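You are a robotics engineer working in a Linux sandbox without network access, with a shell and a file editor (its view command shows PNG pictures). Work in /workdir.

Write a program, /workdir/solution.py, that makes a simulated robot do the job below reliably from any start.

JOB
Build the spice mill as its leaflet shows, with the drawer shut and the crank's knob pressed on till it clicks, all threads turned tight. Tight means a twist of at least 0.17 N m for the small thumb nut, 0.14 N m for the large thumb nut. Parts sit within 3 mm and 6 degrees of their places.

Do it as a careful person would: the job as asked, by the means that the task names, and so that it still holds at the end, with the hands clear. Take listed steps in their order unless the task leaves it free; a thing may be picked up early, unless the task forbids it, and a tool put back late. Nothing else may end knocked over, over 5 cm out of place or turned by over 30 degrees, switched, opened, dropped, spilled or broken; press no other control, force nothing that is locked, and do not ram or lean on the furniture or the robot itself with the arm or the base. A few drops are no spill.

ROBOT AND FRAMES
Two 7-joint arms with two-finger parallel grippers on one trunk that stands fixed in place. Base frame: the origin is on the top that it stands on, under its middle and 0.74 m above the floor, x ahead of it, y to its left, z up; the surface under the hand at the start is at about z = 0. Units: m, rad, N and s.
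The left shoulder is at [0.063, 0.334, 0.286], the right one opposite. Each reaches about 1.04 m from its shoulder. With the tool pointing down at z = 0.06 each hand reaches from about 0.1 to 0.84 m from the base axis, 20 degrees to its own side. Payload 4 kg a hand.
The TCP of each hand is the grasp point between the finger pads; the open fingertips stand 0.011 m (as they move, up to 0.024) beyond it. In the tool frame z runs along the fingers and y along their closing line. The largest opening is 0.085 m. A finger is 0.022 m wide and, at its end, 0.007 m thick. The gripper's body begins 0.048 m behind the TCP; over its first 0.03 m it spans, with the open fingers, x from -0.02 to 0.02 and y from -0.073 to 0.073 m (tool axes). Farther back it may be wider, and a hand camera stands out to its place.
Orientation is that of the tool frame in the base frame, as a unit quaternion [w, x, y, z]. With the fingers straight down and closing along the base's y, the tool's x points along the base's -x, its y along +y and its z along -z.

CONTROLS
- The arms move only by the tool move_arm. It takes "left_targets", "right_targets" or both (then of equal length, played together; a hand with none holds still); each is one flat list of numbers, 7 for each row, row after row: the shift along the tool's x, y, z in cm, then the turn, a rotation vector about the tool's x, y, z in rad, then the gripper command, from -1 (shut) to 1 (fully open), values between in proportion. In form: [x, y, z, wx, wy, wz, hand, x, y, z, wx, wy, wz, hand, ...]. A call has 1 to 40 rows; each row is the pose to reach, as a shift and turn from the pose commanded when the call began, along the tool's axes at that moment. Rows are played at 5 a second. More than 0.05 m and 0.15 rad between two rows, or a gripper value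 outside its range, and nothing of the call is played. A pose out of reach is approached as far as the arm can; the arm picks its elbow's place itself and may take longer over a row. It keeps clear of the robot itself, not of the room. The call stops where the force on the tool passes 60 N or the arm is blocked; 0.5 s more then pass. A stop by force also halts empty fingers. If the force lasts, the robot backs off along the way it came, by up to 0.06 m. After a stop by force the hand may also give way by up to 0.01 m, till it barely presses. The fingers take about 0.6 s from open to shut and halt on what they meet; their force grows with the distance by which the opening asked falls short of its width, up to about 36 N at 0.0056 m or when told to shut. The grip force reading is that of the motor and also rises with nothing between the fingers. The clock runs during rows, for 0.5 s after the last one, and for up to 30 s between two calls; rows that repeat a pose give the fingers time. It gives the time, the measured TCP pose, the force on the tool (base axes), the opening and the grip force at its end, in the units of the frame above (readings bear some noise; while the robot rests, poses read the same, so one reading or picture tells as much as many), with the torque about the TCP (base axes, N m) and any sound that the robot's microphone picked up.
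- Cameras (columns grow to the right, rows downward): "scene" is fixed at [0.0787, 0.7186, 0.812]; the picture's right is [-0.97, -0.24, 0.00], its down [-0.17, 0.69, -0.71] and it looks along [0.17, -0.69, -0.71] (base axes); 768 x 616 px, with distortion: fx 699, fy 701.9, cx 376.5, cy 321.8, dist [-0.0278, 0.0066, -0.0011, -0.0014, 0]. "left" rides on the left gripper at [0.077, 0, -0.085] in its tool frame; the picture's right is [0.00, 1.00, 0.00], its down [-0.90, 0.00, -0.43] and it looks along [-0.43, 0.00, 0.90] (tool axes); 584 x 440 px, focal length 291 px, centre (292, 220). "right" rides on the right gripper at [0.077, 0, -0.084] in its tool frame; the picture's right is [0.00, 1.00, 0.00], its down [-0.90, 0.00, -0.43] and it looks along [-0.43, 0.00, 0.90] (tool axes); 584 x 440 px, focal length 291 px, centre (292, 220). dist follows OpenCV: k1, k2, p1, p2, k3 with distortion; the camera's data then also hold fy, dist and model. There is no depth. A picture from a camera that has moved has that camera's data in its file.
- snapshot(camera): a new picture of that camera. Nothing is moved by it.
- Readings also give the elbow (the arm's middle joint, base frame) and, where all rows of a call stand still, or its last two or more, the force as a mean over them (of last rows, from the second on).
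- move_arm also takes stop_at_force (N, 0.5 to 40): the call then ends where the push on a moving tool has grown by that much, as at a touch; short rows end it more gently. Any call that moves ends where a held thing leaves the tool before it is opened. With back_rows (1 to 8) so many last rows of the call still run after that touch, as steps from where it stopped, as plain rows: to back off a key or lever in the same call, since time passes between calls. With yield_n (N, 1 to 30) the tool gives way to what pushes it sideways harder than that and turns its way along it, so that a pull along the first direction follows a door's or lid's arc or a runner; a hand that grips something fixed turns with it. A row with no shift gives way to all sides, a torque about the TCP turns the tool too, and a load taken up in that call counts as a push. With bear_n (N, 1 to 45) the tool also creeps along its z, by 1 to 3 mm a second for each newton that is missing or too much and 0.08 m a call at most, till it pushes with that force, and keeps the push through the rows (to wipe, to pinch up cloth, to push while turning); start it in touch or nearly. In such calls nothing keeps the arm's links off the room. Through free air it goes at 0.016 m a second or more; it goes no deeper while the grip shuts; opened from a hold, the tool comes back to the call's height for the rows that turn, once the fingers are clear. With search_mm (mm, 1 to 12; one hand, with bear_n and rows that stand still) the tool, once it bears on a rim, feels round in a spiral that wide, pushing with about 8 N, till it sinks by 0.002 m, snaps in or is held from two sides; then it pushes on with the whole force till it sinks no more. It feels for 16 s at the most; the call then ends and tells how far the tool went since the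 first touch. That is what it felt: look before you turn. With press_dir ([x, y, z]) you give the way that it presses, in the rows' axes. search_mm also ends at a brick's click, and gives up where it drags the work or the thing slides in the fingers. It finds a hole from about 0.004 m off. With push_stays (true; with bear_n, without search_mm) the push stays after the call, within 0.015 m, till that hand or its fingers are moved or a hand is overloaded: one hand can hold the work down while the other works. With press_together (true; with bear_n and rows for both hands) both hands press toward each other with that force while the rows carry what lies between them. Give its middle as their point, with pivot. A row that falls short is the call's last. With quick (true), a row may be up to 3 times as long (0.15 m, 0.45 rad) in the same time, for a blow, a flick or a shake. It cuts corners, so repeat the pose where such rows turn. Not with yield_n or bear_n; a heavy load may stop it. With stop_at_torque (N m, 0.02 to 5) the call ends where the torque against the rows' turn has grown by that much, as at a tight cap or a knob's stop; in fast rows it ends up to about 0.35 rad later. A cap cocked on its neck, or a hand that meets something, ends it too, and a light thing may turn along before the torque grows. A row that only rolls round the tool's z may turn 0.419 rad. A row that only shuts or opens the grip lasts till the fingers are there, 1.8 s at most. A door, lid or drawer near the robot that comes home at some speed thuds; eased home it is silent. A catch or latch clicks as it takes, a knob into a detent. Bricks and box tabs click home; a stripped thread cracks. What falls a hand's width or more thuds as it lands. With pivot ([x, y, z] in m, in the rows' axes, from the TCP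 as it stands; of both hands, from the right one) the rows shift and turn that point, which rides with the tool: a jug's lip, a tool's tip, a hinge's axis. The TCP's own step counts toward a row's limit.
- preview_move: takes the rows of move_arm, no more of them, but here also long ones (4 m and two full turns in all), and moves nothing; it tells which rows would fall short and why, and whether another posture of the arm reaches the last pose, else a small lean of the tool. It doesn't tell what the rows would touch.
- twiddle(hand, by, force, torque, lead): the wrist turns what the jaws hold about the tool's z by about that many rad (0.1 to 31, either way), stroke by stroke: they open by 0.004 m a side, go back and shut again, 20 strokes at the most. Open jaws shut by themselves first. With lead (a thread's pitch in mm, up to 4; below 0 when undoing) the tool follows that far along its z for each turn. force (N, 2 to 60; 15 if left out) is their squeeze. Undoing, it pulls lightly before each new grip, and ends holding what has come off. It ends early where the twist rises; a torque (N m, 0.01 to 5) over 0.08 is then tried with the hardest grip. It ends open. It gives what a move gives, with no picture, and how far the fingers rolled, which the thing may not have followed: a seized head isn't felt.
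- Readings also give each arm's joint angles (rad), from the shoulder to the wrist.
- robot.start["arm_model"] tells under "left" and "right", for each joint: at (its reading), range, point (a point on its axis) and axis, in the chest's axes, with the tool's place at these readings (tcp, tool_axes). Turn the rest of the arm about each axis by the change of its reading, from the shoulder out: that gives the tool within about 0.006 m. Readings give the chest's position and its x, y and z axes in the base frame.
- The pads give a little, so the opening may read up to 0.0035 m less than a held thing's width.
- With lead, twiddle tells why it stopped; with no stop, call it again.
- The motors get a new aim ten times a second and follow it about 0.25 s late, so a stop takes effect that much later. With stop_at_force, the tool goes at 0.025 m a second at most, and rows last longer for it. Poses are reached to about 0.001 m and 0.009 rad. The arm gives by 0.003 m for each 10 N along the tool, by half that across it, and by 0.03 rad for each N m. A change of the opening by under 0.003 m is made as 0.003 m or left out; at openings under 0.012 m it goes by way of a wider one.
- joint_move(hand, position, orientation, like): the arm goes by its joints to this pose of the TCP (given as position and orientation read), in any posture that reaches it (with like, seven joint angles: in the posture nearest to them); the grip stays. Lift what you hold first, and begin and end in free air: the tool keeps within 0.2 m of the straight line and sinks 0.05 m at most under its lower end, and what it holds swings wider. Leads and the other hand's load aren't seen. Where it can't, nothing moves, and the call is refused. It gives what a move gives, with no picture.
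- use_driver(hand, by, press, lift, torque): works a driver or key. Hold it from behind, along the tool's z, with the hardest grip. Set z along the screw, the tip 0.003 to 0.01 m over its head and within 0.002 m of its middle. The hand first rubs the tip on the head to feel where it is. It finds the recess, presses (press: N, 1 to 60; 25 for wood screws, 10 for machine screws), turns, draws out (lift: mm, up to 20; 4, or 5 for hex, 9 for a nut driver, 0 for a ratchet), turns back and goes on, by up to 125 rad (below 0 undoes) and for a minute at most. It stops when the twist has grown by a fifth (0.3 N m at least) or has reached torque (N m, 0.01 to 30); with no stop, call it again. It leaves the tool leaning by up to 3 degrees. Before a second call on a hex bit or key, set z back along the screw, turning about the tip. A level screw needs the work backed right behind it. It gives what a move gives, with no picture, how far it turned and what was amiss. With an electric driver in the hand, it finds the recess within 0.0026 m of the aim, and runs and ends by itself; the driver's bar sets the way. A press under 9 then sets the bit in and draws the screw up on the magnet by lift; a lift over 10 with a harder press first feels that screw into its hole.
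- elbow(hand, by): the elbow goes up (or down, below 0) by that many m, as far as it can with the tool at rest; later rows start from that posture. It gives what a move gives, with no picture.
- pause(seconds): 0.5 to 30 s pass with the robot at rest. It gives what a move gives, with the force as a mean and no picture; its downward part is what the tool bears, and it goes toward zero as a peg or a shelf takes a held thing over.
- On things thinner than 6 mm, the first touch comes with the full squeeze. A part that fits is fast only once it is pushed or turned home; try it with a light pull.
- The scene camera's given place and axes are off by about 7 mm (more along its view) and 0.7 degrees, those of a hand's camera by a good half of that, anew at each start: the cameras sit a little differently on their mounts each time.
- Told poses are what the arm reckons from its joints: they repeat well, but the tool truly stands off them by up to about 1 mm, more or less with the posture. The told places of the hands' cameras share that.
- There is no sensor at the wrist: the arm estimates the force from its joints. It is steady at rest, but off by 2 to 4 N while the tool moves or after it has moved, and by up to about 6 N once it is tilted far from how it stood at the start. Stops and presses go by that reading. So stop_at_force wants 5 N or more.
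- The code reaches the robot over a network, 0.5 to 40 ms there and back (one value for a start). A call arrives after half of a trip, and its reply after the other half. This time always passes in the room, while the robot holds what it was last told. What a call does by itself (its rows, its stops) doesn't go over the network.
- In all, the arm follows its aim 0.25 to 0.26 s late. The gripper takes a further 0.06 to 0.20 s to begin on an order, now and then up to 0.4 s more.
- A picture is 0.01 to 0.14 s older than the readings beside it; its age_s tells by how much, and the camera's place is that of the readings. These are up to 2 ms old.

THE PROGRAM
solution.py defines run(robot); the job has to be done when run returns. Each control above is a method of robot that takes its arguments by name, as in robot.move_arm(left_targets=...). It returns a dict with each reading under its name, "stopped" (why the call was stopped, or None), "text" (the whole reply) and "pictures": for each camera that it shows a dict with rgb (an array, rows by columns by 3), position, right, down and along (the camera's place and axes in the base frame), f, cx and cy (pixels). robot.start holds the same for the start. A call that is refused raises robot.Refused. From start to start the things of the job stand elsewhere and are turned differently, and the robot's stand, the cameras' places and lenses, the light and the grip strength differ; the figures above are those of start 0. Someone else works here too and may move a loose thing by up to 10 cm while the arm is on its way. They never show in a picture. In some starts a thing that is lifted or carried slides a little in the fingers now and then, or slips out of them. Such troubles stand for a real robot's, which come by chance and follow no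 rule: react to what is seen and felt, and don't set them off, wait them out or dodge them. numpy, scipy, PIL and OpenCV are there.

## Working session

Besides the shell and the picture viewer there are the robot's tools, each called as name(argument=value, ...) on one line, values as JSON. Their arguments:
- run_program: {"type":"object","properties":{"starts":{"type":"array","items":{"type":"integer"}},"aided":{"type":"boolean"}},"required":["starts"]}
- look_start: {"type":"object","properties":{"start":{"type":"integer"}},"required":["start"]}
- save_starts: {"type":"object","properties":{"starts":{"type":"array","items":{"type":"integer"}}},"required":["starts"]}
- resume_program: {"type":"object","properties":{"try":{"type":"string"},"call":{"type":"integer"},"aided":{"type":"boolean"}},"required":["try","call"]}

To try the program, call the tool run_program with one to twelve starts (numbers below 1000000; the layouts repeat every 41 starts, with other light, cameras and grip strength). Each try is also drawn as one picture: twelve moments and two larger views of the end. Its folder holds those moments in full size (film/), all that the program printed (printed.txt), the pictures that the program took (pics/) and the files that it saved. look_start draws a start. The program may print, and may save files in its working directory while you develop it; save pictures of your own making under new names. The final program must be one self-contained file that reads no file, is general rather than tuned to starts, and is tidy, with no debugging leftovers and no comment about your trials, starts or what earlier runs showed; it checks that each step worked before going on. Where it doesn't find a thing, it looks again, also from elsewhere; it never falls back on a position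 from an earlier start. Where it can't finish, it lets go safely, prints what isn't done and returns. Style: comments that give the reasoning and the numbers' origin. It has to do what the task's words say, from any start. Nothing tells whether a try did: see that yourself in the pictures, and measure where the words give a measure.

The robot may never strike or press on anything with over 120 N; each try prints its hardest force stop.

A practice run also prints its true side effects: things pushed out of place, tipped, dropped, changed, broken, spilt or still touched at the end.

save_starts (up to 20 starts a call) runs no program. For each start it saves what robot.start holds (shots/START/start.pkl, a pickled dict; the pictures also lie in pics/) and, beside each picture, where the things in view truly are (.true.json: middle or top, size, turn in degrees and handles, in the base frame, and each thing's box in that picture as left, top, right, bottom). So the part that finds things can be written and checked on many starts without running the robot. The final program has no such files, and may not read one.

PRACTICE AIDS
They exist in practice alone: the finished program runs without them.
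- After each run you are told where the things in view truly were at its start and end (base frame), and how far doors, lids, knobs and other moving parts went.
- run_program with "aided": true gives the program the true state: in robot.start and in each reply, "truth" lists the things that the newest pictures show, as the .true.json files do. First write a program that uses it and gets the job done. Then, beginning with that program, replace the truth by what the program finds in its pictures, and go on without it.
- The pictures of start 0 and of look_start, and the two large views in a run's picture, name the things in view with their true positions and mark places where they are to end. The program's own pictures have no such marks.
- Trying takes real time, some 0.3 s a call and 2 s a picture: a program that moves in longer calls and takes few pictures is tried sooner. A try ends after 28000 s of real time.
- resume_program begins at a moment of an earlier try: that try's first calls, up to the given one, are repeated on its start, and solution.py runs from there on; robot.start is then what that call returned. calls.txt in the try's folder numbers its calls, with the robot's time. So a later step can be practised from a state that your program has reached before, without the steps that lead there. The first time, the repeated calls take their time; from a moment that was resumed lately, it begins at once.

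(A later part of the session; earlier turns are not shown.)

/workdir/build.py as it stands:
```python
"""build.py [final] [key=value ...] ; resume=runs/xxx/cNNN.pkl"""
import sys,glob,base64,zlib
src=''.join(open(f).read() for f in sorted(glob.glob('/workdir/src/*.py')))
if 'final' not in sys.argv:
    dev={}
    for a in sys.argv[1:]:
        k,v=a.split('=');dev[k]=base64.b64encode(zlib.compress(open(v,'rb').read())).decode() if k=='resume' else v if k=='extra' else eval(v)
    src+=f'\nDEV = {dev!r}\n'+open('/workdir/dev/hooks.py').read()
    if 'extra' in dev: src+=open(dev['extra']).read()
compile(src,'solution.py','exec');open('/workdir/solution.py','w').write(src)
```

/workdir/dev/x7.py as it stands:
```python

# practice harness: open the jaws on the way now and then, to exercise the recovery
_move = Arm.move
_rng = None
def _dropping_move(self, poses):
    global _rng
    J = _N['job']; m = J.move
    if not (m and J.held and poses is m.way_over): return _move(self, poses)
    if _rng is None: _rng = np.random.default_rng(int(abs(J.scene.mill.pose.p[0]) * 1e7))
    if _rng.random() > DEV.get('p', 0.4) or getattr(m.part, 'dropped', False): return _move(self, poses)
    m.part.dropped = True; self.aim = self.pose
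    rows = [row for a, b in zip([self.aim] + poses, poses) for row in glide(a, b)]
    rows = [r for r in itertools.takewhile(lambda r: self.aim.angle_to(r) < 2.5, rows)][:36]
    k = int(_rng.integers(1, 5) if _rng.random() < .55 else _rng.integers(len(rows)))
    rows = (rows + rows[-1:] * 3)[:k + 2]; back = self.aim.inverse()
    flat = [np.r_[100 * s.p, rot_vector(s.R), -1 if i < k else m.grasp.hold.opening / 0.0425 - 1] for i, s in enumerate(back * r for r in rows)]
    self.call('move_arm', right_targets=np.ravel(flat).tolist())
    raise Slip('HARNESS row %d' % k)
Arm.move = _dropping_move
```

```bash
cd /workdir && cat src/60_arm.py && cat src/40_scene.py
```

```text
# ---------------------------------------------------------------- the arm

class Mishap(Exception):
    """Something went wrong that another try may put right."""


class Slip(Mishap):
    """The part has left the fingers."""


class Short(Mishap):
    """The arm could not bring the hand to a pose."""


def hand_pose(reply, hand):
    w, x, y, z = reply[hand + '_orientation']
    return Pose(reply[hand + '_position'], Rotation.from_quat([x, y, z, w]).as_matrix())


def joint_target(tool, joints):
    """The arguments of joint_move for a pose and a posture."""
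    x, y, z, w = Rotation.from_matrix(tool.R).as_quat().tolist()
    return {'position': tool.p.tolist(), 'orientation': [w, x, y, z], 'like': joints.tolist()}


class Arm:
    """The right arm. Rows count from the commanded pose, which `aim` keeps track of."""

    def __init__(self, robot):
        self.robot, self.reply = robot, robot.start
        self.aim, self.opening, self.heard = self.pose, 0.085, ''

    @property
    def pose(self):
        return hand_pose(self.reply, 'right')

    @property
    def gap(self):
        return self.reply['right_finger_gap']

    @property
    def joints(self):
        return self.reply['right_joint angles']

    @property
    def wound_up(self):
        """Whether rows have left the arm in a posture far from the one that plans count on."""
        planned = posture(self.pose)
        return planned is None or np.abs(planned - self.joints).max() > 1.5

    def call(self, control, **arguments):
        """Use one of the robot's controls; gives why it stopped, or an empty string."""
        try:
            self.reply = getattr(self.robot, control)(**arguments)
        except self.robot.Refused as refusal:
            raise Mishap(f'{control} was refused: {refusal}') from refusal
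        self.aim = self.pose
        self.heard += str(self.reply.get('heard') or '')
        stopped = self.reply['stopped'] or ''
        if 'left the tool' in stopped or 'shut on nothing' in stopped:
            raise Slip(stopped)
        return stopped

    def picture(self):
        return self.robot.snapshot(camera='right')['pictures']['right']

    def follow(self, poses, **options):
        """Play poses as rows, in as few calls as will do; says whether a touch ended them."""
        while poses:
            start, back = self.aim, self.aim.inverse()
            # A rotation vector is ambiguous near half a turn, so a call stays under that.
            n = next((i for i, pose in enumerate(poses[:40]) if start.angle_to(pose) > 2.5), 40)
            part, poses = poses[:max(n, 1)], poses[max(n, 1):]
            rows = [np.r_[100 * step.p, rot_vector(step.R), self.opening / 0.0425 - 1]
                    for step in (back * pose for pose in part)]
            stopped = self.call('move_arm', right_targets=np.ravel(rows).tolist(), **options)
            if 'as much as was asked' in stopped:
                # The aim now lies on the rows' line, as far along as the tool got.
                nearest = min(part, key=lambda pose: norm(pose.p - self.pose.p))
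                along = part[-1].p - ([start] + part)[-2].p
                along /= norm(along) + 1e-9
                self.aim = nearest.shifted(along * (along @ (self.pose.p - nearest.p)))
                return True
            if 'bear_n' not in options:
                if stopped:
                    raise Mishap(stopped)
                self.aim = part[-1]
        return False

    def move(self, poses):
        """Go through free air. Counting from the measured pose takes out what error there is."""
        for way in (poses, poses[-1:]):
            self.aim = self.pose
            rows = [row for a, b in zip([self.aim] + way, way) for row in glide(a, b)]
            self.follow(rows + rows[-1:])
            if self.is_at(poses[-1]):
                return
            if norm(self.pose.p - poses[-1].p) > 0.02 or self.pose.angle_to(poses[-1]) > 0.2:
                break
        raise Short('the hand fell short')

    def is_at(self, tool):
        return norm(self.pose.p - tool.p) < 3.5 * MM and self.pose.angle_to(tool) < 0.03

    def feel(self, goal, force):
        """Go straight to `goal`, the last 6 mm slowly; says whether something stopped the hand."""
        along = goal.p - self.aim.p
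        near = goal.shifted(-along * min(1, 6 * MM / (norm(along) + 1e-9)))
        rows = glide(self.aim, near, 5 * MM) + glide(near, goal, 1.5 * MM)
        return self.follow(rows, stop_at_force=force)

    def bear(self, force, poses=None, way=-UP, **options):
        """Creep on until the hand pushes with this force, while it stands or goes through poses."""
        self.aim = self.pose
        self.follow(poses or [self.aim] * 8, bear_n=force, press_dir=(way @ self.aim.R).tolist(),
                    **options)

    def stir(self):
        """Bear down lightly and wobble twice round, to slide a part off a ledge on its rod."""
        here = self.pose
        rounds = [here.turned(0.012 * np.cross(heading(a), UP)).shifted(MM * heading(a))
                  for a in np.arange(1, 17) * PI / 4]
        self.bear(7, rounds + [here])

    def push_to(self, goal):
        """Push toward `goal` with up to 45 N, for which the aim has to lead the hand by 15 mm."""
        if not self.follow(glide(self.aim, goal.raised(-15 * MM), 1.5 * MM), stop_at_force=40):
            self.follow([self.pose])    # ease off, or the hand would lunge when it lets go

    def screw(self, by, torque, pitch):
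        """Turn on what is between the jaws; says whether the twist rose to `torque`."""
        stopped = self.call('twiddle', hand='right', by=by, force=15, torque=torque, lead=pitch)
        return 'torque asked for' in stopped

    def jaws(self, opening):
        self.opening = opening
        self.follow([self.aim])

    def jump(self, tool):
        """Take the hand from one hub to another by its joints.

        Rows let the elbow wander off over time; this brings it back up.
        """
        try:
            self.call('joint_move', hand='right', **joint_target(tool, posture(tool)))
        except Mishap:
            pass        # then rows have to do
        if not self.is_at(tool):
            ways = [glide(self.pose, tool, long_way=long_way) for long_way in (False, True)]
            self.move(min(ways, key=lambda way: sum(posture(pose) is None for pose in way)))

    def park_the_other(self):
        """Swing the left arm out to the left, clear of the work and of the right arm."""
        for *place, yaw in ((0.25, 0.6, 0.45, 0), (0.12, 0.66, 0.45, 2.14), (0.3, 0.6, 0.42, PI)):
            tool = tool_pose(place, yaw)
            joints = posture(tool, SHOULDER * (1, -1, 1))
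            try:
                self.call('joint_move', hand='left', **joint_target(tool, joints))
            except Mishap:
                continue
            if norm(hand_pose(self.reply, 'left').p - tool.p) < 0.05:
                return
        raise Trouble('the left arm can not be moved out of the way')

# ---------------------------------------------------------------- the scene

SEEN = 0.4      # a `match` from here on means that the thing is there; wrong ones stay near 0.3
DOUBT = 0.15    # what a match has to be better by where there is a reason to doubt it
FELT = 0.25     # enough where the hand has felt the thing go on; an empty seat stays under 0.2
LAID_OUT = 0.43     # how far to the mill's left its parts lie; beyond is a kit with the same nuts
STRAYED = 0.55      # and how far one may have got by being moved


class Trouble(Exception):
    """Something that keeps the job from going on."""


class Part(Thing):
    """A part of the mill. It is LOOSE on some top, LOST from sight, HELD or MOUNTED."""

    LOOSE, LOST, HELD, MOUNTED = range(4)

    def __init__(self, kind, pose, state=LOOSE):
        super().__init__(kind, pose)
        self.kind, self.state = kind, state
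        self.fell = False       # it may then lie on its side, or on the mill
        self.over = None        # the seat over which it last left the hand: it may be on that
        self.failed = []        # the tool's poses at grasps that went wrong
        self.refuted = []       # places where a closer look didn't bear it out
        self.missed = False     # it was looked for everywhere, in vain

    @property
    def propped(self):
        """Whether it has landed on something low. How it lies is then known only roughly."""
        tipped = min(abs(self.pose.R[2, 2] - np.cos(tilt)) for tilt in self.kind.tilts) > 0.01
        return tipped or 5 * MM < self.pose(self.kind.points)[:, 2].min() < 0.02

    def doubt(self, pose):
        return DOUBT * sum(norm(pose(self.kind.middle) - place) < 0.02 for place in self.refuted)

    def sighted(self, quality, pose, least=SEEN):
        """Take it to be at `pose` if the match there is good enough; says whether it is."""
        if quality > least:
            self.pose, self.state = pose, Part.LOOSE
        return quality > least


class Scene:
    """What is known about the table: the mill, the room round it and the parts."""

    def __init__(self):
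        self.camera = Camera()
        self.mill = self.leaflet = self.counter = None
        self.parts = [Part(kind, None, Part.LOST) for kind in KINDS for _ in range(kind.count)]
        self.crank = next(part for part in self.parts if part.kind is CRANK)
        self.strays = []        # corners of things on the table that aren't the mill's

    def things(self, *but):
        present = [p for p in self.parts if p.state in (Part.LOOSE, Part.MOUNTED)]
        return [t for t in [self.mill, self.leaflet] + present if t and t not in but]

    def loose(self, *but):
        return [p for p in self.parts if p.state == Part.LOOSE and p not in but]

    def masks(self, views, *but):
        """In each picture, where no known thing is."""
        bodies = [body for thing in self.things(*but) for body in thing.bodies]
        return [view.without(bodies, 1) for view in views]

    def zone(self, left):
        """The table (x range, y range), up to `left` beyond the mill on that side."""
        return (0, self.wall), (self.counter + 0.015, self.mill.pose.p[1] + left)

    def round(self, part, reach):
        """The table (x range, y range) within this reach of where the part was last."""
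        return [np.clip((at - reach, at + reach), *ends)
                for at, ends in zip(part.middle, self.zone(STRAYED))]

    @property
    def wall(self):
        """The leaflet's top nearly touches the wall."""
        return self.leaflet.bodies[0][:, 0].max()

    @property
    def crank_swing(self):
        """How far the mounted crank is turned from pointing to the right, along the mill."""
        return wrap(self.crank.pose.yaw - self.mill.pose.yaw + PI / 2)

    def find_mill(self, view):
        """Look for the mill in one picture, before the camera is calibrated."""
        ahead = view.project(level_shifts(0.2, 0.01) + (0.3, -0.15, 0))
        ahead = ahead[look_up(view.open, ahead) > 0]
        if len(ahead) < 200:
            return False
        self.camera.table = np.median(look_up(tint(view.smooth), ahead), axis=0)
        in_reach = (0.15, 0.6), (-0.8, 0.4)
        places = spots('walnut', DECK, 0.05, in_reach, [view], [view.open], most=3)
        starts = [[Pose(place, rot_z(yaw)) for yaw in spread(0.24, 0.04)] for place in places]
        fits = best_fits(MILL, starts, level_shifts(0.045, 0.003), [view], [view.open], [])
        if fits and fits[0][0] > SEEN:
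            self.mill = Thing(MILL, fits[0][1])
        return self.mill is not None

    def calibrate(self, views):
        """Find how the camera truly sits, and the mill's exact place, from pictures all round.

        The mount is off by some 5 mm and half a degree. The pads, being near, give away its
        shift; with that known, the mill seen from opposite sides gives its tilt.
        """
        shifts = np.array(list(itertools.product(spread(8, 1), spread(8, 1), spread(16, 1)))) * MM
        scores = sum(scan(PAD_SIDES, view.tool, shifts @ view.told.R.T, [view],
                          [np.ones_like(view.open)]) for view in views[-4:])
        self.camera.fix[:3] -= shifts[scores.argmax()]
        for view in views:
            view.refresh()
        starts = [[self.mill.pose.turned(yaw * UP) for yaw in spread(0.03, 0.01)]]
        fits = best_fits(MILL, starts, level_shifts(0.02, 0.001), views,
                         [view.open for view in views], [])
        if not fits:
            return False

        def eye(view, x):
            return view.told * Pose().nudged(self.camera.fix + x[:6])

        def mill(x):
            return fits[0][1].nudged([x[6], x[7], 0, 0, 0, x[8]])

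        def pad_sight(view):
            return view, PAD_SIDES, [], np.r_[0:6, 9:12], lambda x: (
                eye(view, x), view.tool * Pose(x[9:12]))

        def mill_sight(view, k):    # with a small shift of its own, for the arm's reckoning
            return view, MILL, [], np.r_[0:9, k:k + 3], lambda x: (
                eye(view, x).shifted(x[k:k + 3]), mill(x))

        sights = [pad_sight(view) for view in views[-4:]]
        sights += [mill_sight(view, 12 + 3 * i) for i, view in enumerate(views)]
        doubt = np.r_[[2 * MM] * 3, [0.007] * 3, 3 * MM, 3 * MM, 0.02, [0.1 * MM] * 3,
                      [0.3 * MM] * 3 * len(views)]
        x = adjust(sights, doubt, (6, 5, 4, 4, 3, 3, 2, 2, 1.5, 1.5))
        self.mill.pose, self.camera.fix, self.camera.slack = mill(x), self.camera.fix + x[:6], 2
        for view in views:
            view.refresh()
        return match(MILL, self.mill.pose, views, [])[0] > SEEN

    def find_room(self, views):
        """Find the leaflet behind the mill and the counter to its right."""
        mill, masks = self.mill.pose, self.masks(views)
        starts = [[mill * Pose((0.18, y, 0), rot_z(yaw)) for yaw in spread(0.24, 0.015)]
                  for y in spread(0.14, 0.14)]
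        leaflets = best_fits(LEAFLET, starts, level_shifts(0.072, 0.004), views, masks, [self.mill])
        starts = [[mill * Pose((0, -0.42, 0), rot_z(yaw)) for yaw in spread(0.24, 0.015)]]
        across = spread(0.2, 0.002)[:, None] * mill.R[:, 1]
        counters = best_fits(COUNTER_EDGE, starts, across, views, masks, [self.mill])
        if not (leaflets and counters and min(leaflets[0][0], counters[0][0]) > 0.25):
            return False
        self.leaflet = Thing(LEAFLET, leaflets[0][1])
        self.counter = counters[0][1](COUNTER_EDGE.points)[:, 1].max()
        return True

    def search(self, part, views, zone, floor=0.0):
        """The best place for a part in these pictures, on a top at `floor`: (quality, pose)."""
        kind, fits = part.kind, []
        others = self.things(part)
        masks = self.masks(views, part, *([self.mill] if floor else []))

        def allowed(pose):      # a sliver of outline may be just the edge of what hides the rest
            shares = (view.outline(kind, pose, others).share for view in views)
            return self.could_be(part, pose) and any(share > 0.5 for share in shares)

        def cuts_in(pose):      # then it must rather lie on that thing
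            return any(overlap(Thing(kind, pose), other, 0.9) for other in others)

        for tilt in kind.tilts if part.fell else kind.tilts[:1]:
            rest = kind.resting(tilt).raised(floor)
            main = rest(kind.solids[0].points)
            size = min(np.ptp(main[:, 0]), np.ptp(main[:, 1])) / 2
            # Yaws are tried so closely that the outline's ends move by 6 mm from one to the next.
            turns = kind.turns if abs(np.sin(tilt)) < 0.5 else 1
            steps = int(np.ceil(2 * PI * norm(rest(kind.points)[:, :2]).max() / 0.006))
            yaws = headings(steps // turns) / turns if turns else [0]
            offset = main.mean(0) * (1, 1, 0)
            places = spots(kind.solids[0].finish, np.percentile(main[:, 2], 70), size, zone, views,
                           masks, most=50 if len(yaws) > 10 else 120)
            starts = [[Pose(place - rot_z(yaw) @ offset, rot_z(yaw)) * rest for yaw in yaws]
                      for place in places]
            fits += best_fits(kind, starts, level_shifts(SPOT, 0.0025), views, masks, others,
                              most=8, allowed=allowed)
        likeliest = sorted(fits, key=worth)[-2:] if part.fell else []
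        starts = [[propped] for _, pose in likeliest for propped in kind.propped(pose)]
        fits = [(quality - DOUBT * cuts_in(pose), pose) for quality, pose in fits]
        fits += [(quality - DOUBT / 2, pose) for quality, pose in best_fits(
            kind, starts, level_shifts(0.012, 0.002), views, masks, others, allowed=allowed)]
        fits = [(quality - part.doubt(pose), pose) for quality, pose in fits]
        return max(fits, key=worth, default=(0, None))

    def could_be(self, part, pose):
        """Whether this place is mostly free of other things, those of the other kit included."""
        there = Thing(part.kind, pose)
        kit = [stray for stray in self.strays if stray[:, 1].max() > self.zone(LAID_OUT)[1][1]]
        behind = self.leaflet.pose.inverse()(there.middle)
        return not (behind[0] > -5 * MM and abs(behind[1]) < 0.21
                    or any(overlap(there, other, 0.5) for other in self.things(part))
                    or any(norm((there.middle - stray)[:, :2]).min() < 5 * MM for stray in kit))

    def refit(self, part, views):
        """The part's exact pose, if it is within a few millimetres of its last: (quality, pose)."""
        yaws = spread(0.12, min(0.12, 2 * MM / part.kind.radius))
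        starts = [[part.pose.turned(yaw * UP, part.middle) for yaw in sorted(yaws, key=abs)]]
        fits = best_fits(part.kind, starts, level_shifts(8 * MM, MM), views,
                         [view.open for view in views], self.things(part), reaches=(4, 3, 2, 1.5))
        return fits[0] if fits else (0, None)

    def along_seat(self, part, seat, views, shape=None):
        """The best place for a part on the way to its seat, on the rod or stud: (quality, pose)."""
        kind, way, home = shape or part.kind, seat.way(self), seat.pose(self)
        shifts = -way * np.arange(-2 * MM, seat.catches.max() + 2 * MM, MM)[:, None]
        others = self.things(part)
        masks = [view.open for view in views]
        poses = [home.turned(yaw * UP) for yaw in spread(0.1 * (kind is CRANK), 0.025)]
        scores = np.array([scan(kind, pose, shifts, views, masks) for pose in poses])
        free = freedoms([3 * MM * way] + [0.5 * MM * axis for axis in np.eye(3)], [0.04 * UP])
        fits = []
        for j in {scores.max(0).argmax(), 2}:      # the likeliest place, and the seat itself
            start = poses[scores[:, j].argmax()].shifted(shifts[j])
            pose = fit(kind, start, views, others, free, (3, 2, 1.5))
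            quality, shown = match(kind, pose, views, others)
            fits.append((quality * min(1, shown / 0.3) - seat.decoy, pose))
        return max(fits, key=worth)

    def locate(self, part, views, zone):
        """The best place for a part on the table, on the mill or on a seat: (quality, pose)."""
        found = [self.search(part, views, zone)]
        if part.fell:
            plates = {HOPPER: 1, LID: 0}        # the bodies of these on which a part can land
            floors = [DECK] + [p.bodies[plates[p.kind]][:, 2].max() for p in self.parts
                               if p.state == Part.MOUNTED and p.kind in plates]
            x, y, _ = self.mill.pose.p
            deck = (x - 0.045, x + 0.045), (y - 0.095, y + 0.095)
            for floor in floors:    # the mill's many edges make for chance matches
                quality, pose = self.search(part, views, deck, floor)
                found.append((quality - DOUBT, pose))
        if part.over:
            quality, pose = self.along_seat(part, part.over, views)
            found.append((quality + DOUBT * (quality > SEEN), pose))
        return max(found, key=worth)

    def review(self, view, *but):
        """Strike off loose parts whose place is in plain sight and empty: they have been moved."""
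        for part in self.loose(*but):
            if view.faces(part.middle, 0) and norm(part.middle - view.eye.p) < 0.5:
                outline = view.outline(part.kind, part.pose, self.things(part))
                bare = look_up(view.colours['table'], outline.pixels)
                if outline.share > 0.9 and bare.mean() > 0.8:
                    part.state = Part.LOST

    def follow_knocked(self, fallen, views):
        """Find again the parts near a fallen one that these pictures don't show at their places."""
        for part in self.loose() if fallen.fell else ():
            quality, shown = match(part.kind, part.pose, views, self.things(part))
            if norm((part.middle - fallen.middle)[:2]) < 0.25 and shown > 0.8 and quality < SEEN:
                part.state = Part.LOST
                part.sighted(*self.search(part, views, self.round(part, 0.06)))

    def find_strays(self, views):
        """Mark where no picture shows bare table although no known thing is there."""
        cells, margin = lattice(self.zone(0.6), 4 * MM, 0), 10
        shown, bare = np.zeros((2, *cells.shape[:2]), bool)
        for view, mask in zip(views, self.masks(views)):
            pixels = view.project(cells)
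            here = look_up(cv2.erode(mask, disc(margin)), pixels) > 0
            shown, bare = shown | here, bare | (look_up(view.colours['table'], pixels) > 0.5)
        covered = cv2.morphologyEx((shown & ~bare).astype('u1'), cv2.MORPH_OPEN, disc(2))
        count, labels = cv2.connectedComponents(covered)
        self.strays = [cells[labels == i] + 35 * MM * UP for i in range(1, count)]


def overlap(a, b, size):
    """Whether either of two things, its bodies shrunk to this size, is 1.5 mm deep in the other."""
    for one, other in ((a, b), (b, a)):
        probes = np.vstack([body.mean(0) + share * (body - body.mean(0))
                            for body in one.bodies for share in (0, size / 2, size)])
        probes = other.pose.inverse()(probes)
        if any(solid.outside(probes).min() < -1.5 * MM for solid in other.shape.solids):
            return True
    return False
```

```bash
cd /workdir && rm dev/x7.py && python build.py && python lint.py; grep -c HARNESS solution.py; cp -r src dev/src_c13a
```

```text
unused []
unused local way {'scene'}
unused local allows {'tool'}
unused local spiral {'distance'}
unused local spiral {'distance'}
long [] lines 2358 triple blank 0
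0
```

run_program(starts=[64,65,66,67,68,69,70,71,72,55,57,58], aided=true)

```text
start 64: the program ran to its end; ended at 1725 s after 530 calls; force stops 0; side effects: none; picture: runs/034_start64/film.png
truly, at the start (base frame, m): mill drawer middle [0.153, -0.001, 0.019], turned 161.0 degrees; lower burr middle [0.24, -0.322, 0.007], turned -37.0 degrees; copper bush middle [0.373, -0.414, 0.005], turned 3.0 degrees; upper burr middle [0.526, -0.225, 0.051], turned 80.0 degrees; green burr ring middle [0.261, -0.137, 0.018], turned -2.0 degrees; hopper middle [0.381, 0.142, 0.023], turned -95.0 degrees; pillar middle [0.266, -0.203, 0.018], turned 128.0 degrees; red fibre washer middle [0.295, 0.01, 0.004], turned -180.0 degrees; pillar middle [0.662, -0.391, 0.018], turned -103.0 degrees; red fibre washer middle [0.254, 0.036, 0.004], turned 90.0 degrees; hopper lid middle [0.509, 0.039, 0.011], turned -180.0 degrees; crank middle [0.498, -0.353, 0.014], turned -17.0 degrees; steel collar middle [0.471, -0.425, 0.004], turned 37.0 degrees; small thumb nut middle [0.538, 0.134, 0.007], turned -127.0 degrees; small thumb nut middle [0.13, 0.167, 0.007], turned 63.0 degrees; large thumb nut middle [0.512, -0.112, 0.007], turned -159.0 degrees
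truly, at the end (base frame, m): mill drawer middle [0.385, -0.106, 0.031], turned -90.0 degrees; upper burr middle [0.395, -0.107, 0.132], turned 91.0 degrees; green burr ring middle [0.394, -0.107, 0.084], turned -1.0 degrees; hopper middle [0.395, -0.107, 0.125], turned -90.0 degrees; pillar middle [0.395, -0.029, 0.084], turned 131.0 degrees; red fibre washer middle [0.395, -0.185, 0.114], turned 133.0 degrees; pillar middle [0.395, -0.186, 0.084], turned -104.0 degrees; red fibre washer middle [0.395, -0.029, 0.114], turned 59.0 degrees; hopper lid middle [0.396, -0.108, 0.153], turned 178.0 degrees; crank middle [0.395, -0.148, 0.18], turned -90.0 degrees; steel collar middle [0.395, -0.107, 0.187], turned 20.0 degrees; small thumb nut middle [0.395, -0.185, 0.125], turned -122.0 degrees; small thumb nut middle [0.395, -0.029, 0.125], turned 74.0 degrees; large thumb nut middle [0.395, -0.107, 0.199], turned -145.0 degrees; crank knob middle [0.395, -0.193, 0.19], turned -82.0 degrees; spice mill leaflet middle [0.674, -0.097, 0.133], turned -88.0 degrees
t 1725 mishaps 6 hunts 4 aside 2

start 65: the program ran to its end; ended at 1630 s after 483 calls; force stops 0; side effects: none; picture: runs/034_start65/film.png
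truly, at the start (base frame, m): mill drawer middle [0.291, -0.283, 0.019], turned 8.0 degrees; copper bush middle [0.235, -0.15, 0.005], turned -75.0 degrees; upper burr middle [0.503, -0.293, 0.051], turned -179.0 degrees; green burr ring middle [0.424, -0.286, 0.018], turned 147.0 degrees; hopper middle [0.5, 0.143, 0.023], turned -88.0 degrees; pillar middle [0.153, -0.337, 0.018], turned -78.0 degrees; red fibre washer middle [0.203, 0.219, 0.004], turned -33.0 degrees; pillar middle [0.266, -0.399, 0.018], turned 154.0 degrees; red fibre washer middle [0.3, -0.042, 0.004], turned 144.0 degrees; hopper lid middle [0.504, -0.05, 0.011], turned -92.0 degrees; crank middle [0.564, -0.381, 0.014], turned -14.0 degrees; steel collar middle [0.304, -0.109, 0.004], turned 167.0 degrees; small thumb nut middle [0.52, -0.162, 0.007], turned -83.0 degrees; small thumb nut middle [0.141, 0.176, 0.007], turned -112.0 degrees; large thumb nut middle [0.338, -0.411, 0.007], turned 90.0 degrees; crank knob middle [0.254, -0.096, 0.013], turned 2.0 degrees
truly, at the end (base frame, m): mill drawer middle [0.385, -0.107, 0.031], turned -90.0 degrees; copper bush middle [0.395, -0.107, 0.085], turned -73.0 degrees; upper burr middle [0.395, -0.107, 0.132], turned 179.0 degrees; green burr ring middle [0.396, -0.106, 0.084], turned 144.0 degrees; hopper middle [0.395, -0.107, 0.125], turned -90.0 degrees; pillar middle [0.395, -0.029, 0.084], turned -76.0 degrees; red fibre washer middle [0.395, -0.185, 0.114], turned -64.0 degrees; pillar middle [0.395, -0.185, 0.084], turned 139.0 degrees; red fibre washer middle [0.395, -0.029, 0.114], turned 170.0 degrees; hopper lid middle [0.395, -0.107, 0.153], turned -89.0 degrees; crank middle [0.395, -0.148, 0.18], turned -91.0 degrees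; steel collar middle [0.395, -0.107, 0.187], turned 153.0 degrees; small thumb nut middle [0.395, -0.029, 0.125], turned -133.0 degrees; small thumb nut middle [0.395, -0.185, 0.125], turned -100.0 degrees; large thumb nut middle [0.395, -0.107, 0.199], turned 155.0 degrees; crank knob middle [0.395, -0.193, 0.19], turned -178.0 degrees
t 1630 mishaps 3 hunts 2 aside 2

start 66: the program ran to its end; ended at 499 s after 165 calls; force stops 0; side effects: none; picture: runs/034_start66/film.png
truly, at the start (base frame, m): mill drawer middle [0.262, 0.112, 0.019], turned -110.0 degrees; lower burr middle [0.259, -0.028, 0.007], turned 31.0 degrees; copper bush middle [0.179, -0.007, 0.005], turned -14.0 degrees; upper burr middle [0.518, -0.201, 0.051], turned -27.0 degrees; green burr ring middle [0.238, -0.266, 0.018], turned 104.0 degrees; hopper middle [0.524, 0.215, 0.023], turned 5.0 degrees; pillar middle [0.544, -0.145, 0.018], turned -86.0 degrees; red fibre washer middle [0.498, -0.04, 0.004], turned -77.0 degrees; pillar middle [0.525, -0.315, 0.018], turned -120.0 degrees; red fibre washer middle [0.203, -0.123, 0.004], turned -69.0 degrees; hopper lid middle [0.509, 0.067, 0.011], turned -110.0 degrees; crank middle [0.317, -0.262, 0.014], turned -74.0 degrees; steel collar middle [0.278, -0.137, 0.004], turned 49.0 degrees; small thumb nut middle [0.116, 0.031, 0.007], turned -115.0 degrees; small thumb nut middle [0.277, 0.208, 0.007], turned 96.0 degrees; large thumb nut middle [0.531, -0.091, 0.007], turned -82.0 degrees
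truly, at the end (base frame, m): mill drawer middle [0.385, -0.107, 0.031], turned -89.0 degrees; lower burr middle [0.395, -0.107, 0.073], turned 14.0 degrees; copper bush middle [0.395, -0.107, 0.085], turned -28.0 degrees; upper burr middle [0.586, -0.194, 0.043], turned -19.0 degrees; green burr ring middle [0.238, -0.266, 0.018], turned 104.0 degrees; hopper middle [0.524, 0.215, 0.023], turned 5.0 degrees; pillar middle [0.544, -0.145, 0.018], turned -86.0 degrees; red fibre washer middle [0.498, -0.04, 0.004], turned -77.0 degrees; pillar middle [0.525, -0.315, 0.018], turned -120.0 degrees; red fibre washer middle [0.203, -0.123, 0.004], turned -69.0 degrees; hopper lid middle [0.509, 0.067, 0.011], turned -110.0 degrees; crank middle [0.317, -0.262, 0.014], turned -74.0 degrees; steel collar middle [0.278, -0.137, 0.004], turned 49.0 degrees; small thumb nut middle [0.116, 0.031, 0.007], turned -115.0 degrees; small thumb nut middle [0.277, 0.208, 0.007], turned 96.0 degrees; large thumb nut middle [0.531, -0.091, 0.007], turned -82.0 degrees
Stopped: the upper burr is not to be found
Not done: upper burr, pillar, pillar, burr ring, hopper, washer, washer, small thumb nut, small thumb nut, lid, crank, collar, large thumb nut, knob
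t 499 mishaps 2 hunts 1 aside 0

start 67: the program ran to its end; ended at 1869 s after 559 calls; force stops 0; side effects: none; picture: runs/034_start67/film.png
truly, at the start (base frame, m): mill drawer middle [0.189, -0.087, 0.019], turned 146.0 degrees; lower burr middle [0.269, -0.336, 0.007], turned 2.0 degrees; copper bush middle [0.424, -0.484, 0.005], turned -23.0 degrees; upper burr middle [0.312, -0.264, 0.051], turned -55.0 degrees; green burr ring middle [0.305, -0.498, 0.018], turned -133.0 degrees; hopper middle [0.46, -0.017, 0.023], turned -177.0 degrees; pillar middle [0.626, -0.61, 0.018], turned 126.0 degrees; red fibre washer middle [0.211, -0.195, 0.004], turned -123.0 degrees; pillar middle [0.523, -0.394, 0.018], turned 81.0 degrees; red fibre washer middle [0.308, -0.162, 0.004], turned 125.0 degrees; hopper lid middle [0.508, -0.187, 0.011], turned 155.0 degrees; crank middle [0.439, -0.583, 0.014], turned 149.0 degrees; steel collar middle [0.116, -0.62, 0.004], turned -69.0 degrees; small thumb nut middle [0.417, -0.11, 0.007], turned -9.0 degrees; small thumb nut middle [0.26, -0.191, 0.007], turned 48.0 degrees; large thumb nut middle [0.494, -0.282, 0.007], turned -122.0 degrees
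truly, at the end (base frame, m): mill drawer middle [0.385, -0.307, 0.031], turned -90.0 degrees; upper burr middle [0.395, -0.307, 0.132], turned -89.0 degrees; green burr ring middle [0.396, -0.307, 0.084], turned -136.0 degrees; hopper middle [0.395, -0.308, 0.125], turned -90.0 degrees; pillar middle [0.395, -0.229, 0.084], turned 78.0 degrees; red fibre washer middle [0.394, -0.229, 0.114], turned -80.0 degrees; pillar middle [0.395, -0.385, 0.084], turned 83.0 degrees; red fibre washer middle [0.394, -0.385, 0.114], turned 62.0 degrees; hopper lid middle [0.395, -0.307, 0.153], turned 160.0 degrees; crank middle [0.395, -0.348, 0.18], turned -90.0 degrees; steel collar middle [0.395, -0.307, 0.187], turned -82.0 degrees; small thumb nut middle [0.395, -0.385, 0.125], turned -1.0 degrees; small thumb nut middle [0.395, -0.229, 0.125], turned 48.0 degrees; large thumb nut middle [0.395, -0.307, 0.199], turned 35.0 degrees; crank knob middle [0.395, -0.393, 0.19], turned 126.0 degrees; spice mill leaflet middle [0.68, -0.323, 0.133], turned -90.0 degrees
t 1869 mishaps 3 hunts 4 aside 4

start 68: the program ran to its end; ended at 1556 s after 454 calls; force stops 0; side effects: none; picture: runs/034_start68/film.png
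truly, at the start (base frame, m): mill drawer middle [0.245, -0.285, 0.019], turned -66.0 degrees; lower burr middle [0.089, -0.547, 0.007], turned -136.0 degrees; copper bush middle [0.329, -0.381, 0.005], turned 97.0 degrees; upper burr middle [0.317, -0.56, 0.051], turned 174.0 degrees; green burr ring middle [0.45, -0.52, 0.018], turned 12.0 degrees; hopper middle [0.328, -0.038, 0.023], turned 24.0 degrees; pillar middle [0.382, -0.594, 0.018], turned -50.0 degrees; red fibre washer middle [0.475, -0.038, 0.004], turned -142.0 degrees; pillar middle [0.389, -0.53, 0.018], turned 79.0 degrees; red fibre washer middle [0.092, -0.109, 0.004], turned 44.0 degrees; hopper lid middle [0.503, -0.148, 0.011], turned -138.0 degrees; crank middle [0.507, -0.32, 0.014], turned 21.0 degrees; steel collar middle [0.186, -0.555, 0.004], turned -134.0 degrees; small thumb nut middle [0.503, 0.06, 0.007], turned 151.0 degrees; small thumb nut middle [0.387, -0.143, 0.007], turned 118.0 degrees; large thumb nut middle [0.639, -0.578, 0.007], turned -11.0 degrees
truly, at the end (base frame, m): mill drawer middle [0.385, -0.308, 0.031], turned -90.0 degrees; copper bush middle [0.395, -0.307, 0.085], turned 46.0 degrees; green burr ring middle [0.395, -0.306, 0.084], turned 113.0 degrees; hopper middle [0.396, -0.307, 0.125], turned 90.0 degrees; pillar middle [0.395, -0.385, 0.084], turned -48.0 degrees; red fibre washer middle [0.395, -0.385, 0.114], turned -141.0 degrees; pillar middle [0.395, -0.229, 0.084], turned 79.0 degrees; red fibre washer middle [0.395, -0.229, 0.114], turned 88.0 degrees; hopper lid middle [0.395, -0.307, 0.153], turned -139.0 degrees; crank middle [0.395, -0.348, 0.18], turned -90.0 degrees; steel collar middle [0.395, -0.307, 0.187], turned -131.0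 degrees; small thumb nut middle [0.395, -0.385, 0.125], turned 149.0 degrees; small thumb nut middle [0.395, -0.229, 0.125], turned 126.0 degrees; large thumb nut middle [0.395, -0.307, 0.199], turned -11.0 degrees; crank knob middle [0.395, -0.393, 0.19], turned 79.0 degrees; spice mill leaflet middle [0.679, -0.307, 0.133], turned -90.0 degrees
t 1556 mishaps 2 hunts 2 aside 1

start 69: the program ran to its end; ended at 1497 s after 430 calls; force stops 0; side effects: none; picture: runs/034_start69/film.png
truly, at the start (base frame, m): mill drawer middle [0.297, -0.024, 0.019], turned -97.0 degrees; lower burr middle [0.5, -0.281, 0.007], turned -28.0 degrees; copper bush middle [0.288, -0.601, 0.005], turned -112.0 degrees; upper burr middle [0.492, -0.461, 0.051], turned -119.0 degrees; green burr ring middle [0.312, -0.289, 0.018], turned -167.0 degrees; hopper middle [0.19, -0.19, 0.023], turned 72.0 degrees; pillar middle [0.388, -0.496, 0.018], turned 16.0 degrees; red fibre washer middle [0.326, -0.161, 0.004], turned -44.0 degrees; pillar middle [0.079, -0.504, 0.018], turned -74.0 degrees; red fibre washer middle [0.183, -0.039, 0.004], turned -125.0 degrees; hopper lid middle [0.508, -0.174, 0.011], turned 160.0 degrees; crank middle [0.206, -0.422, 0.014], turned -154.0 degrees; steel collar middle [0.207, -0.627, 0.004], turned -111.0 degrees; small thumb nut middle [0.434, -0.086, 0.007], turned 157.0 degrees; small thumb nut middle [0.548, -0.054, 0.007], turned 113.0 degrees; large thumb nut middle [0.146, -0.606, 0.007], turned -21.0 degrees
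truly, at the end (base frame, m): mill drawer middle [0.385, -0.307, 0.031], turned -90.0 degrees; lower burr middle [0.395, -0.307, 0.073], turned -49.0 degrees; upper burr middle [0.395, -0.307, 0.132], turned -90.0 degrees; green burr ring middle [0.395, -0.308, 0.084], turned -164.0 degrees; hopper middle [0.395, -0.307, 0.125], turned 90.0 degrees; pillar middle [0.395, -0.385, 0.084], turned 16.0 degrees; red fibre washer middle [0.395, -0.229, 0.114], turned -57.0 degrees; pillar middle [0.395, -0.229, 0.084], turned -58.0 degrees; red fibre washer middle [0.394, -0.385, 0.114], turned 145.0 degrees; hopper lid middle [0.395, -0.308, 0.153], turned 162.0 degrees; crank middle [0.395, -0.348, 0.18], turned -90.0 degrees; steel collar middle [0.395, -0.307, 0.187], turned -120.0 degrees; small thumb nut middle [0.395, -0.229, 0.125], turned -106.0 degrees; small thumb nut middle [0.395, -0.385, 0.125], turned 121.0 degrees; large thumb nut middle [0.395, -0.307, 0.199], turned -22.0 degrees; crank knob middle [0.394, -0.393, 0.19], turned -134.0 degrees
t 1497 mishaps 1 hunts 1 aside 1

start 70: the program ran to its end; ended at 1651 s after 460 calls; force stops 0; side effects: none; picture: runs/034_start70/film.png
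truly, at the start (base frame, m): mill drawer middle [0.098, 0.186, 0.019], turned 90.0 degrees; lower burr middle [0.413, -0.49, 0.007], turned 91.0 degrees; copper bush middle [0.42, -0.281, 0.005], turned -79.0 degrees; upper burr middle [0.468, -0.064, 0.051], turned -23.0 degrees; green burr ring middle [0.404, -0.42, 0.018], turned 91.0 degrees; hopper middle [0.166, -0.133, 0.023], turned -131.0 degrees; pillar middle [0.577, -0.381, 0.018], turned 86.0 degrees; red fibre washer middle [0.252, 0.132, 0.004], turned 143.0 degrees; pillar middle [0.522, -0.438, 0.018], turned -161.0 degrees; red fibre washer middle [0.2, 0.067, 0.004], turned -173.0 degrees; hopper lid middle [0.452, 0.039, 0.011], turned -72.0 degrees; crank middle [0.206, -0.385, 0.014], turned -168.0 degrees; steel collar middle [0.23, -0.26, 0.004], turned -95.0 degrees; small thumb nut middle [0.155, 0.123, 0.007], turned 26.0 degrees; small thumb nut middle [0.361, 0.1, 0.007], turned 112.0 degrees; large thumb nut middle [0.287, -0.319, 0.007], turned 9.0 degrees
truly, at the end (base frame, m): mill drawer middle [0.335, -0.157, 0.031], turned -90.0 degrees; copper bush middle [0.345, -0.157, 0.085], turned -78.0 degrees; upper burr middle [0.345, -0.157, 0.132], turned 0.0 degrees; green burr ring middle [0.345, -0.156, 0.084], turned 124.0 degrees; hopper middle [0.345, -0.157, 0.125], turned -90.0 degrees; pillar middle [0.345, -0.079, 0.084], turned 88.0 degrees; red fibre washer middle [0.345, -0.235, 0.114], turned 109.0 degrees; pillar middle [0.345, -0.235, 0.084], turned -158.0 degrees; red fibre washer middle [0.345, -0.079, 0.114], turned 157.0 degrees; hopper lid middle [0.345, -0.157, 0.153], turned -75.0 degrees; crank middle [0.345, -0.198, 0.18], turned -90.0 degrees; steel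 collar middle [0.345, -0.157, 0.187], turned -103.0 degrees; small thumb nut middle [0.345, -0.235, 0.125], turned 31.0 degrees; small thumb nut middle [0.345, -0.079, 0.125], turned 118.0 degrees; large thumb nut middle [0.345, -0.157, 0.199], turned 9.0 degrees; crank knob middle [0.345, -0.243, 0.19], turned 120.0 degrees
t 1651 mishaps 1 hunts 0 aside 4

start 71: the program ran to its end; ended at 1522 s after 444 calls; force stops 0; side effects: none; picture: runs/034_start71/film.png
truly, at the start (base frame, m): mill drawer middle [0.224, 0.066, 0.019], turned -54.0 degrees; lower burr middle [0.27, -0.305, 0.007], turned -121.0 degrees; upper burr middle [0.501, -0.226, 0.051], turned -105.0 degrees; green burr ring middle [0.167, -0.313, 0.018], turned 121.0 degrees; hopper middle [0.506, -0.078, 0.023], turned -102.0 degrees; pillar middle [0.363, -0.298, 0.018], turned 113.0 degrees; red fibre washer middle [0.219, 0.178, 0.004], turned -20.0 degrees; pillar middle [0.271, -0.16, 0.018], turned 38.0 degrees; red fibre washer middle [0.339, 0.045, 0.004], turned 179.0 degrees; hopper lid middle [0.406, 0.144, 0.011], turned 7.0 degrees; crank middle [0.468, -0.294, 0.014], turned -1.0 degrees; steel collar middle [0.295, -0.03, 0.004], turned 108.0 degrees; small thumb nut middle [0.189, -0.14, 0.007], turned -2.0 degrees; small thumb nut middle [0.242, -0.107, 0.007], turned -48.0 degrees; large thumb nut middle [0.486, -0.362, 0.007], turned -51.0 degrees; crank knob middle [0.304, -0.231, 0.013], turned -30.0 degrees
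truly, at the end (base frame, m): mill drawer middle [0.385, -0.107, 0.031], turned -89.0 degrees; upper burr middle [0.395, -0.107, 0.132], turned -91.0 degrees; green burr ring middle [0.395, -0.108, 0.084], turned 120.0 degrees; hopper middle [0.395, -0.108, 0.125], turned -90.0 degrees; pillar middle [0.395, -0.185, 0.084], turned 113.0 degrees; red fibre washer middle [0.395, -0.185, 0.114], turned -49.0 degrees; pillar middle [0.395, -0.029, 0.084], turned 47.0 degrees; red fibre washer middle [0.395, -0.029, 0.114], turned 162.0 degrees; hopper lid middle [0.395, -0.107, 0.153], turned 10.0 degrees; crank middle [0.395, -0.148, 0.18], turned -90.0 degrees; steel collar middle [0.395, -0.107, 0.187], turned 97.0 degrees; small thumb nut middle [0.395, -0.029, 0.125], turned 14.0 degrees; small thumb nut middle [0.395, -0.185, 0.125], turned -41.0 degrees; large thumb nut middle [0.395, -0.107, 0.199], turned -32.0 degrees; crank knob middle [0.395, -0.193, 0.19], turned -89.0 degrees; spice mill leaflet middle [0.679, -0.122, 0.133], turned -90.0 degrees
t 1522 mishaps 1 hunts 1 aside 2

start 72: the program ran to its end; ended at 1481 s after 432 calls; force stops 0; side effects: none; picture: runs/034_start72/film.png
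truly, at the start (base frame, m): mill drawer middle [0.258, 0.092, 0.019], turned -77.0 degrees; copper bush middle [0.304, -0.378, 0.005], turned -38.0 degrees; upper burr middle [0.455, -0.299, 0.051], turned -67.0 degrees; green burr ring middle [0.445, -0.168, 0.018], turned -33.0 degrees; hopper middle [0.393, 0.205, 0.023], turned -70.0 degrees; pillar middle [0.546, -0.324, 0.018], turned -129.0 degrees; red fibre washer middle [0.211, -0.037, 0.004], turned -96.0 degrees; pillar middle [0.38, -0.353, 0.018], turned -136.0 degrees; red fibre washer middle [0.211, -0.107, 0.004], turned -158.0 degrees; hopper lid middle [0.456, 0.024, 0.011], turned 28.0 degrees; crank middle [0.317, -0.257, 0.014], turned -91.0 degrees; steel collar middle [0.217, -0.185, 0.004], turned -105.0 degrees; small thumb nut middle [0.231, 0.271, 0.007], turned 170.0 degrees; large thumb nut middle [0.263, -0.239, 0.007], turned 152.0 degrees; crank knob middle [0.204, -0.283, 0.013], turned -65.0 degrees; food waste caddy lid middle [0.547, -0.65, 0.366], turned to -0.0 degrees (shut 0.0, open 108.0)
truly, at the end (base frame, m): mill drawer middle [0.335, -0.057, 0.031], turned -90.0 degrees; copper bush middle [0.345, -0.057, 0.085], turned -39.0 degrees; upper burr middle [0.345, -0.057, 0.132], turned -90.0 degrees; green burr ring middle [0.345, -0.056, 0.084], turned -29.0 degrees; hopper middle [0.344, -0.057, 0.125], turned -90.0 degrees; pillar middle [0.345, -0.135, 0.084], turned -129.0 degrees; red fibre washer middle [0.345, -0.135, 0.114], turned 40.0 degrees; pillar middle [0.345, 0.021, 0.084], turned -104.0 degrees; red fibre washer middle [0.345, 0.021, 0.114], turned -157.0 degrees; hopper lid middle [0.345, -0.057, 0.153], turned 23.0 degrees; crank middle [0.346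, -0.098, 0.18], turned -90.0 degrees; steel collar middle [0.345, -0.057, 0.187], turned -113.0 degrees; small thumb nut middle [0.345, -0.135, 0.125], turned 178.0 degrees; small thumb nut middle [0.345, 0.021, 0.125], turned 129.0 degrees; large thumb nut middle [0.345, -0.057, 0.199], turned 161.0 degrees; crank knob middle [0.346, -0.143, 0.19], turned -60.0 degrees
truly, parts that move: food waste caddy lid turns from 0 (shut) to 108 (open) degrees: -0 at the start, -0 to -0 on the way, -0 at the end
t 1481 mishaps 0 hunts 0 aside 2

start 55: the program ran to its end; ended at 1579 s after 472 calls; force stops 0; side effects: none; picture: runs/034_start55/film.png
truly, at the start (base frame, m): lower burr middle [0.257, -0.213, 0.007], turned 165.0 degrees; copper bush middle [0.49, -0.264, 0.005], turned -118.0 degrees; upper burr middle [0.272, -0.313, 0.051], turned 178.0 degrees; green burr ring middle [0.449, -0.077, 0.018], turned 40.0 degrees; hopper middle [0.294, 0.171, 0.023], turned -96.0 degrees; pillar middle [0.435, -0.156, 0.018], turned 39.0 degrees; pillar middle [0.212, -0.3, 0.018], turned 49.0 degrees; red fibre washer middle [0.253, -0.029, 0.004], turned -5.0 degrees; hopper lid middle [0.53, 0.233, 0.011], turned 172.0 degrees; steel collar middle [0.435, -0.229, 0.004], turned 174.0 degrees; small thumb nut middle [0.443, 0.121, 0.007], turned 47.0 degrees; small thumb nut middle [0.364, 0.324, 0.007], turned 137.0 degrees; large thumb nut middle [0.423, -0.353, 0.007], turned -102.0 degrees; crank knob middle [0.32, -0.219, 0.013], turned -70.0 degrees; food waste caddy lid middle [0.547, -0.65, 0.366], turned to -0.0 degrees (shut 0.0, open 108.0); food waste caddy middle [0.548, -0.65, 0.264], turned -90.0 degrees
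truly, at the end (base frame, m): mill drawer middle [0.335, -0.057, 0.031], turned -90.0 degrees; lower burr middle [0.345, -0.057, 0.073], turned -164.0 degrees; copper bush middle [0.345, -0.057, 0.085], turned -119.0 degrees; upper burr middle [0.345, -0.057, 0.132], turned -179.0 degrees; green burr ring middle [0.345, -0.057, 0.084], turned 19.0 degrees; hopper middle [0.345, -0.057, 0.125], turned -90.0 degrees; pillar middle [0.345, -0.135, 0.084], turned 42.0 degrees; red fibre washer middle [0.344, -0.135, 0.114], turned -164.0 degrees; pillar middle [0.345, 0.021, 0.084], turned 44.0 degrees; red fibre washer middle [0.345, 0.021, 0.114], turned -76.0 degrees; hopper lid middle [0.345, -0.057, 0.153], turned 173.0 degrees; crank middle [0.345, -0.098, 0.18], turned -90.0 degrees; steel collar middle [0.345, -0.057, 0.187], turned 156.0 degrees; small thumb nut middle [0.345, -0.135, 0.125], turned 51.0 degrees; small thumb nut middle [0.345, 0.021, 0.125], turned 140.0 degrees; large thumb nut middle [0.345, -0.057, 0.199], turned -68.0 degrees
truly, parts that move: food waste caddy lid turns from 0 (shut) to 108 (open) degrees: -0 at the start, -0 to -0 on the way, -0 at the end
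t 1579 mishaps 0 hunts 3 aside 2

start 57: the program ran to its end; ended at 1857 s after 567 calls; force stops 0; side effects: none; picture: runs/034_start57/film.png
truly, at the start (base frame, m): mill drawer middle [0.27, 0.019, 0.019], turned -10.0 degrees; lower burr middle [0.496, -0.449, 0.007], turned -177.0 degrees; copper bush middle [0.201, -0.387, 0.005], turned -78.0 degrees; upper burr middle [0.484, -0.33, 0.051], turned -48.0 degrees; green burr ring middle [0.091, -0.431, 0.018], turned 108.0 degrees; hopper middle [0.391, 0.031, 0.023], turned -90.0 degrees; pillar middle [0.303, -0.176, 0.018], turned -104.0 degrees; red fibre washer middle [0.197, 0.067, 0.004], turned -54.0 degrees; pillar middle [0.246, -0.456, 0.018], turned -106.0 degrees; red fibre washer middle [0.311, 0.17, 0.004], turned -160.0 degrees; hopper lid middle [0.502, 0.023, 0.011], turned 168.0 degrees; crank middle [0.416, -0.438, 0.014], turned -88.0 degrees; steel collar middle [0.246, -0.24, 0.004], turned -29.0 degrees; small thumb nut middle [0.518, -0.182, 0.007], turned 157.0 degrees; small thumb nut middle [0.297, 0.125, 0.007], turned 70.0 degrees; large thumb nut middle [0.269, -0.375, 0.007], turned 68.0 degrees
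truly, at the end (base frame, m): mill drawer middle [0.385, -0.207, 0.031], turned -90.0 degrees; lower burr middle [0.395, -0.207, 0.073], turned 123.0 degrees; copper bush middle [0.395, -0.207, 0.085], turned -78.0 degrees; upper burr middle [0.395, -0.207, 0.132], turned 90.0 degrees; green burr ring middle [0.395, -0.208, 0.084], turned 122.0 degrees; hopper middle [0.394, -0.207, 0.125], turned -90.0 degrees; pillar middle [0.395, -0.286, 0.084], turned -108.0 degrees; red fibre washer middle [0.395, -0.129, 0.114], turned -82.0 degrees; pillar middle [0.395, -0.129, 0.084], turned -137.0 degrees; red fibre washer middle [0.395, -0.285, 0.114], turned -165.0 degrees; hopper lid middle [0.395, -0.207, 0.153], turned 164.0 degrees; crank middle [0.395, -0.248, 0.18], turned -91.0 degrees; steel collar middle [0.395, -0.207, 0.187], turned -43.0 degrees; small thumb nut middle [0.395, -0.129, 0.125], turned 162.0 degrees; small thumb nut middle [0.395, -0.285, 0.125], turned 76.0 degrees; large thumb nut middle [0.395, -0.207, 0.199], turned 67.0 degrees
t 1857 mishaps 4 hunts 5 aside 7

start 58: the program ran to its end; ended at 1529 s after 463 calls; force stops 0; side effects: none; picture: runs/034_start58/film.png
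truly, at the start (base frame, m): mill drawer middle [0.238, -0.373, 0.019], turned -30.0 degrees; lower burr middle [0.294, -0.849, 0.007], turned -64.0 degrees; copper bush middle [0.298, -0.681, 0.005], turned -176.0 degrees; upper burr middle [0.53, -0.485, 0.051], turned -58.0 degrees; green burr ring middle [0.266, -0.498, 0.018], turned 72.0 degrees; hopper middle [0.349, -0.317, 0.023], turned -91.0 degrees; pillar middle [0.284, -0.724, 0.018], turned -16.0 degrees; red fibre washer middle [0.444, -0.187, 0.004], turned -149.0 degrees; pillar middle [0.152, -0.703, 0.018], turned 132.0 degrees; red fibre washer middle [0.354, -0.169, 0.004], turned 48.0 degrees; hopper lid middle [0.459, -0.362, 0.011], turned -1.0 degrees; crank middle [0.224, -0.701, 0.014], turned 90.0 degrees; steel collar middle [0.455, -0.741, 0.004], turned 29.0 degrees; small thumb nut middle [0.185, -0.526, 0.007], turned -86.0 degrees; small thumb nut middle [0.068, -0.452, 0.007], turned 172.0 degrees; large thumb nut middle [0.452, -0.811, 0.007], turned 62.0 degrees
truly, at the end (base frame, m): mill drawer middle [0.385, -0.557, 0.031], turned -90.0 degrees; upper burr middle [0.395, -0.557, 0.132], turned -90.0 degrees; green burr ring middle [0.395, -0.556, 0.084], turned 69.0 degrees; hopper middle [0.395, -0.557, 0.125], turned -90.0 degrees; pillar middle [0.395, -0.636, 0.084], turned -17.0 degrees; red fibre washer middle [0.395, -0.635, 0.114], turned -164.0 degrees; pillar middle [0.395, -0.479, 0.084], turned 127.0 degrees; red fibre washer middle [0.395, -0.479, 0.114], turned 48.0 degrees; hopper lid middle [0.395, -0.557, 0.153], turned -4.0 degrees; crank middle [0.395, -0.598, 0.18], turned -90.0 degrees; steel collar middle [0.395, -0.557, 0.187], turned 19.0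 degrees; small thumb nut middle [0.395, -0.479, 0.125], turned -74.0 degrees; small thumb nut middle [0.395, -0.635, 0.125], turned 169.0 degrees; large thumb nut middle [0.395, -0.557, 0.199], turned 58.0 degrees; crank knob middle [0.395, -0.643, 0.19], turned -93.0 degrees; spice mill leaflet middle [0.679, -0.557, 0.133], turned -90.0 degrees
t 1529 mishaps 0 hunts 0 aside 4
```

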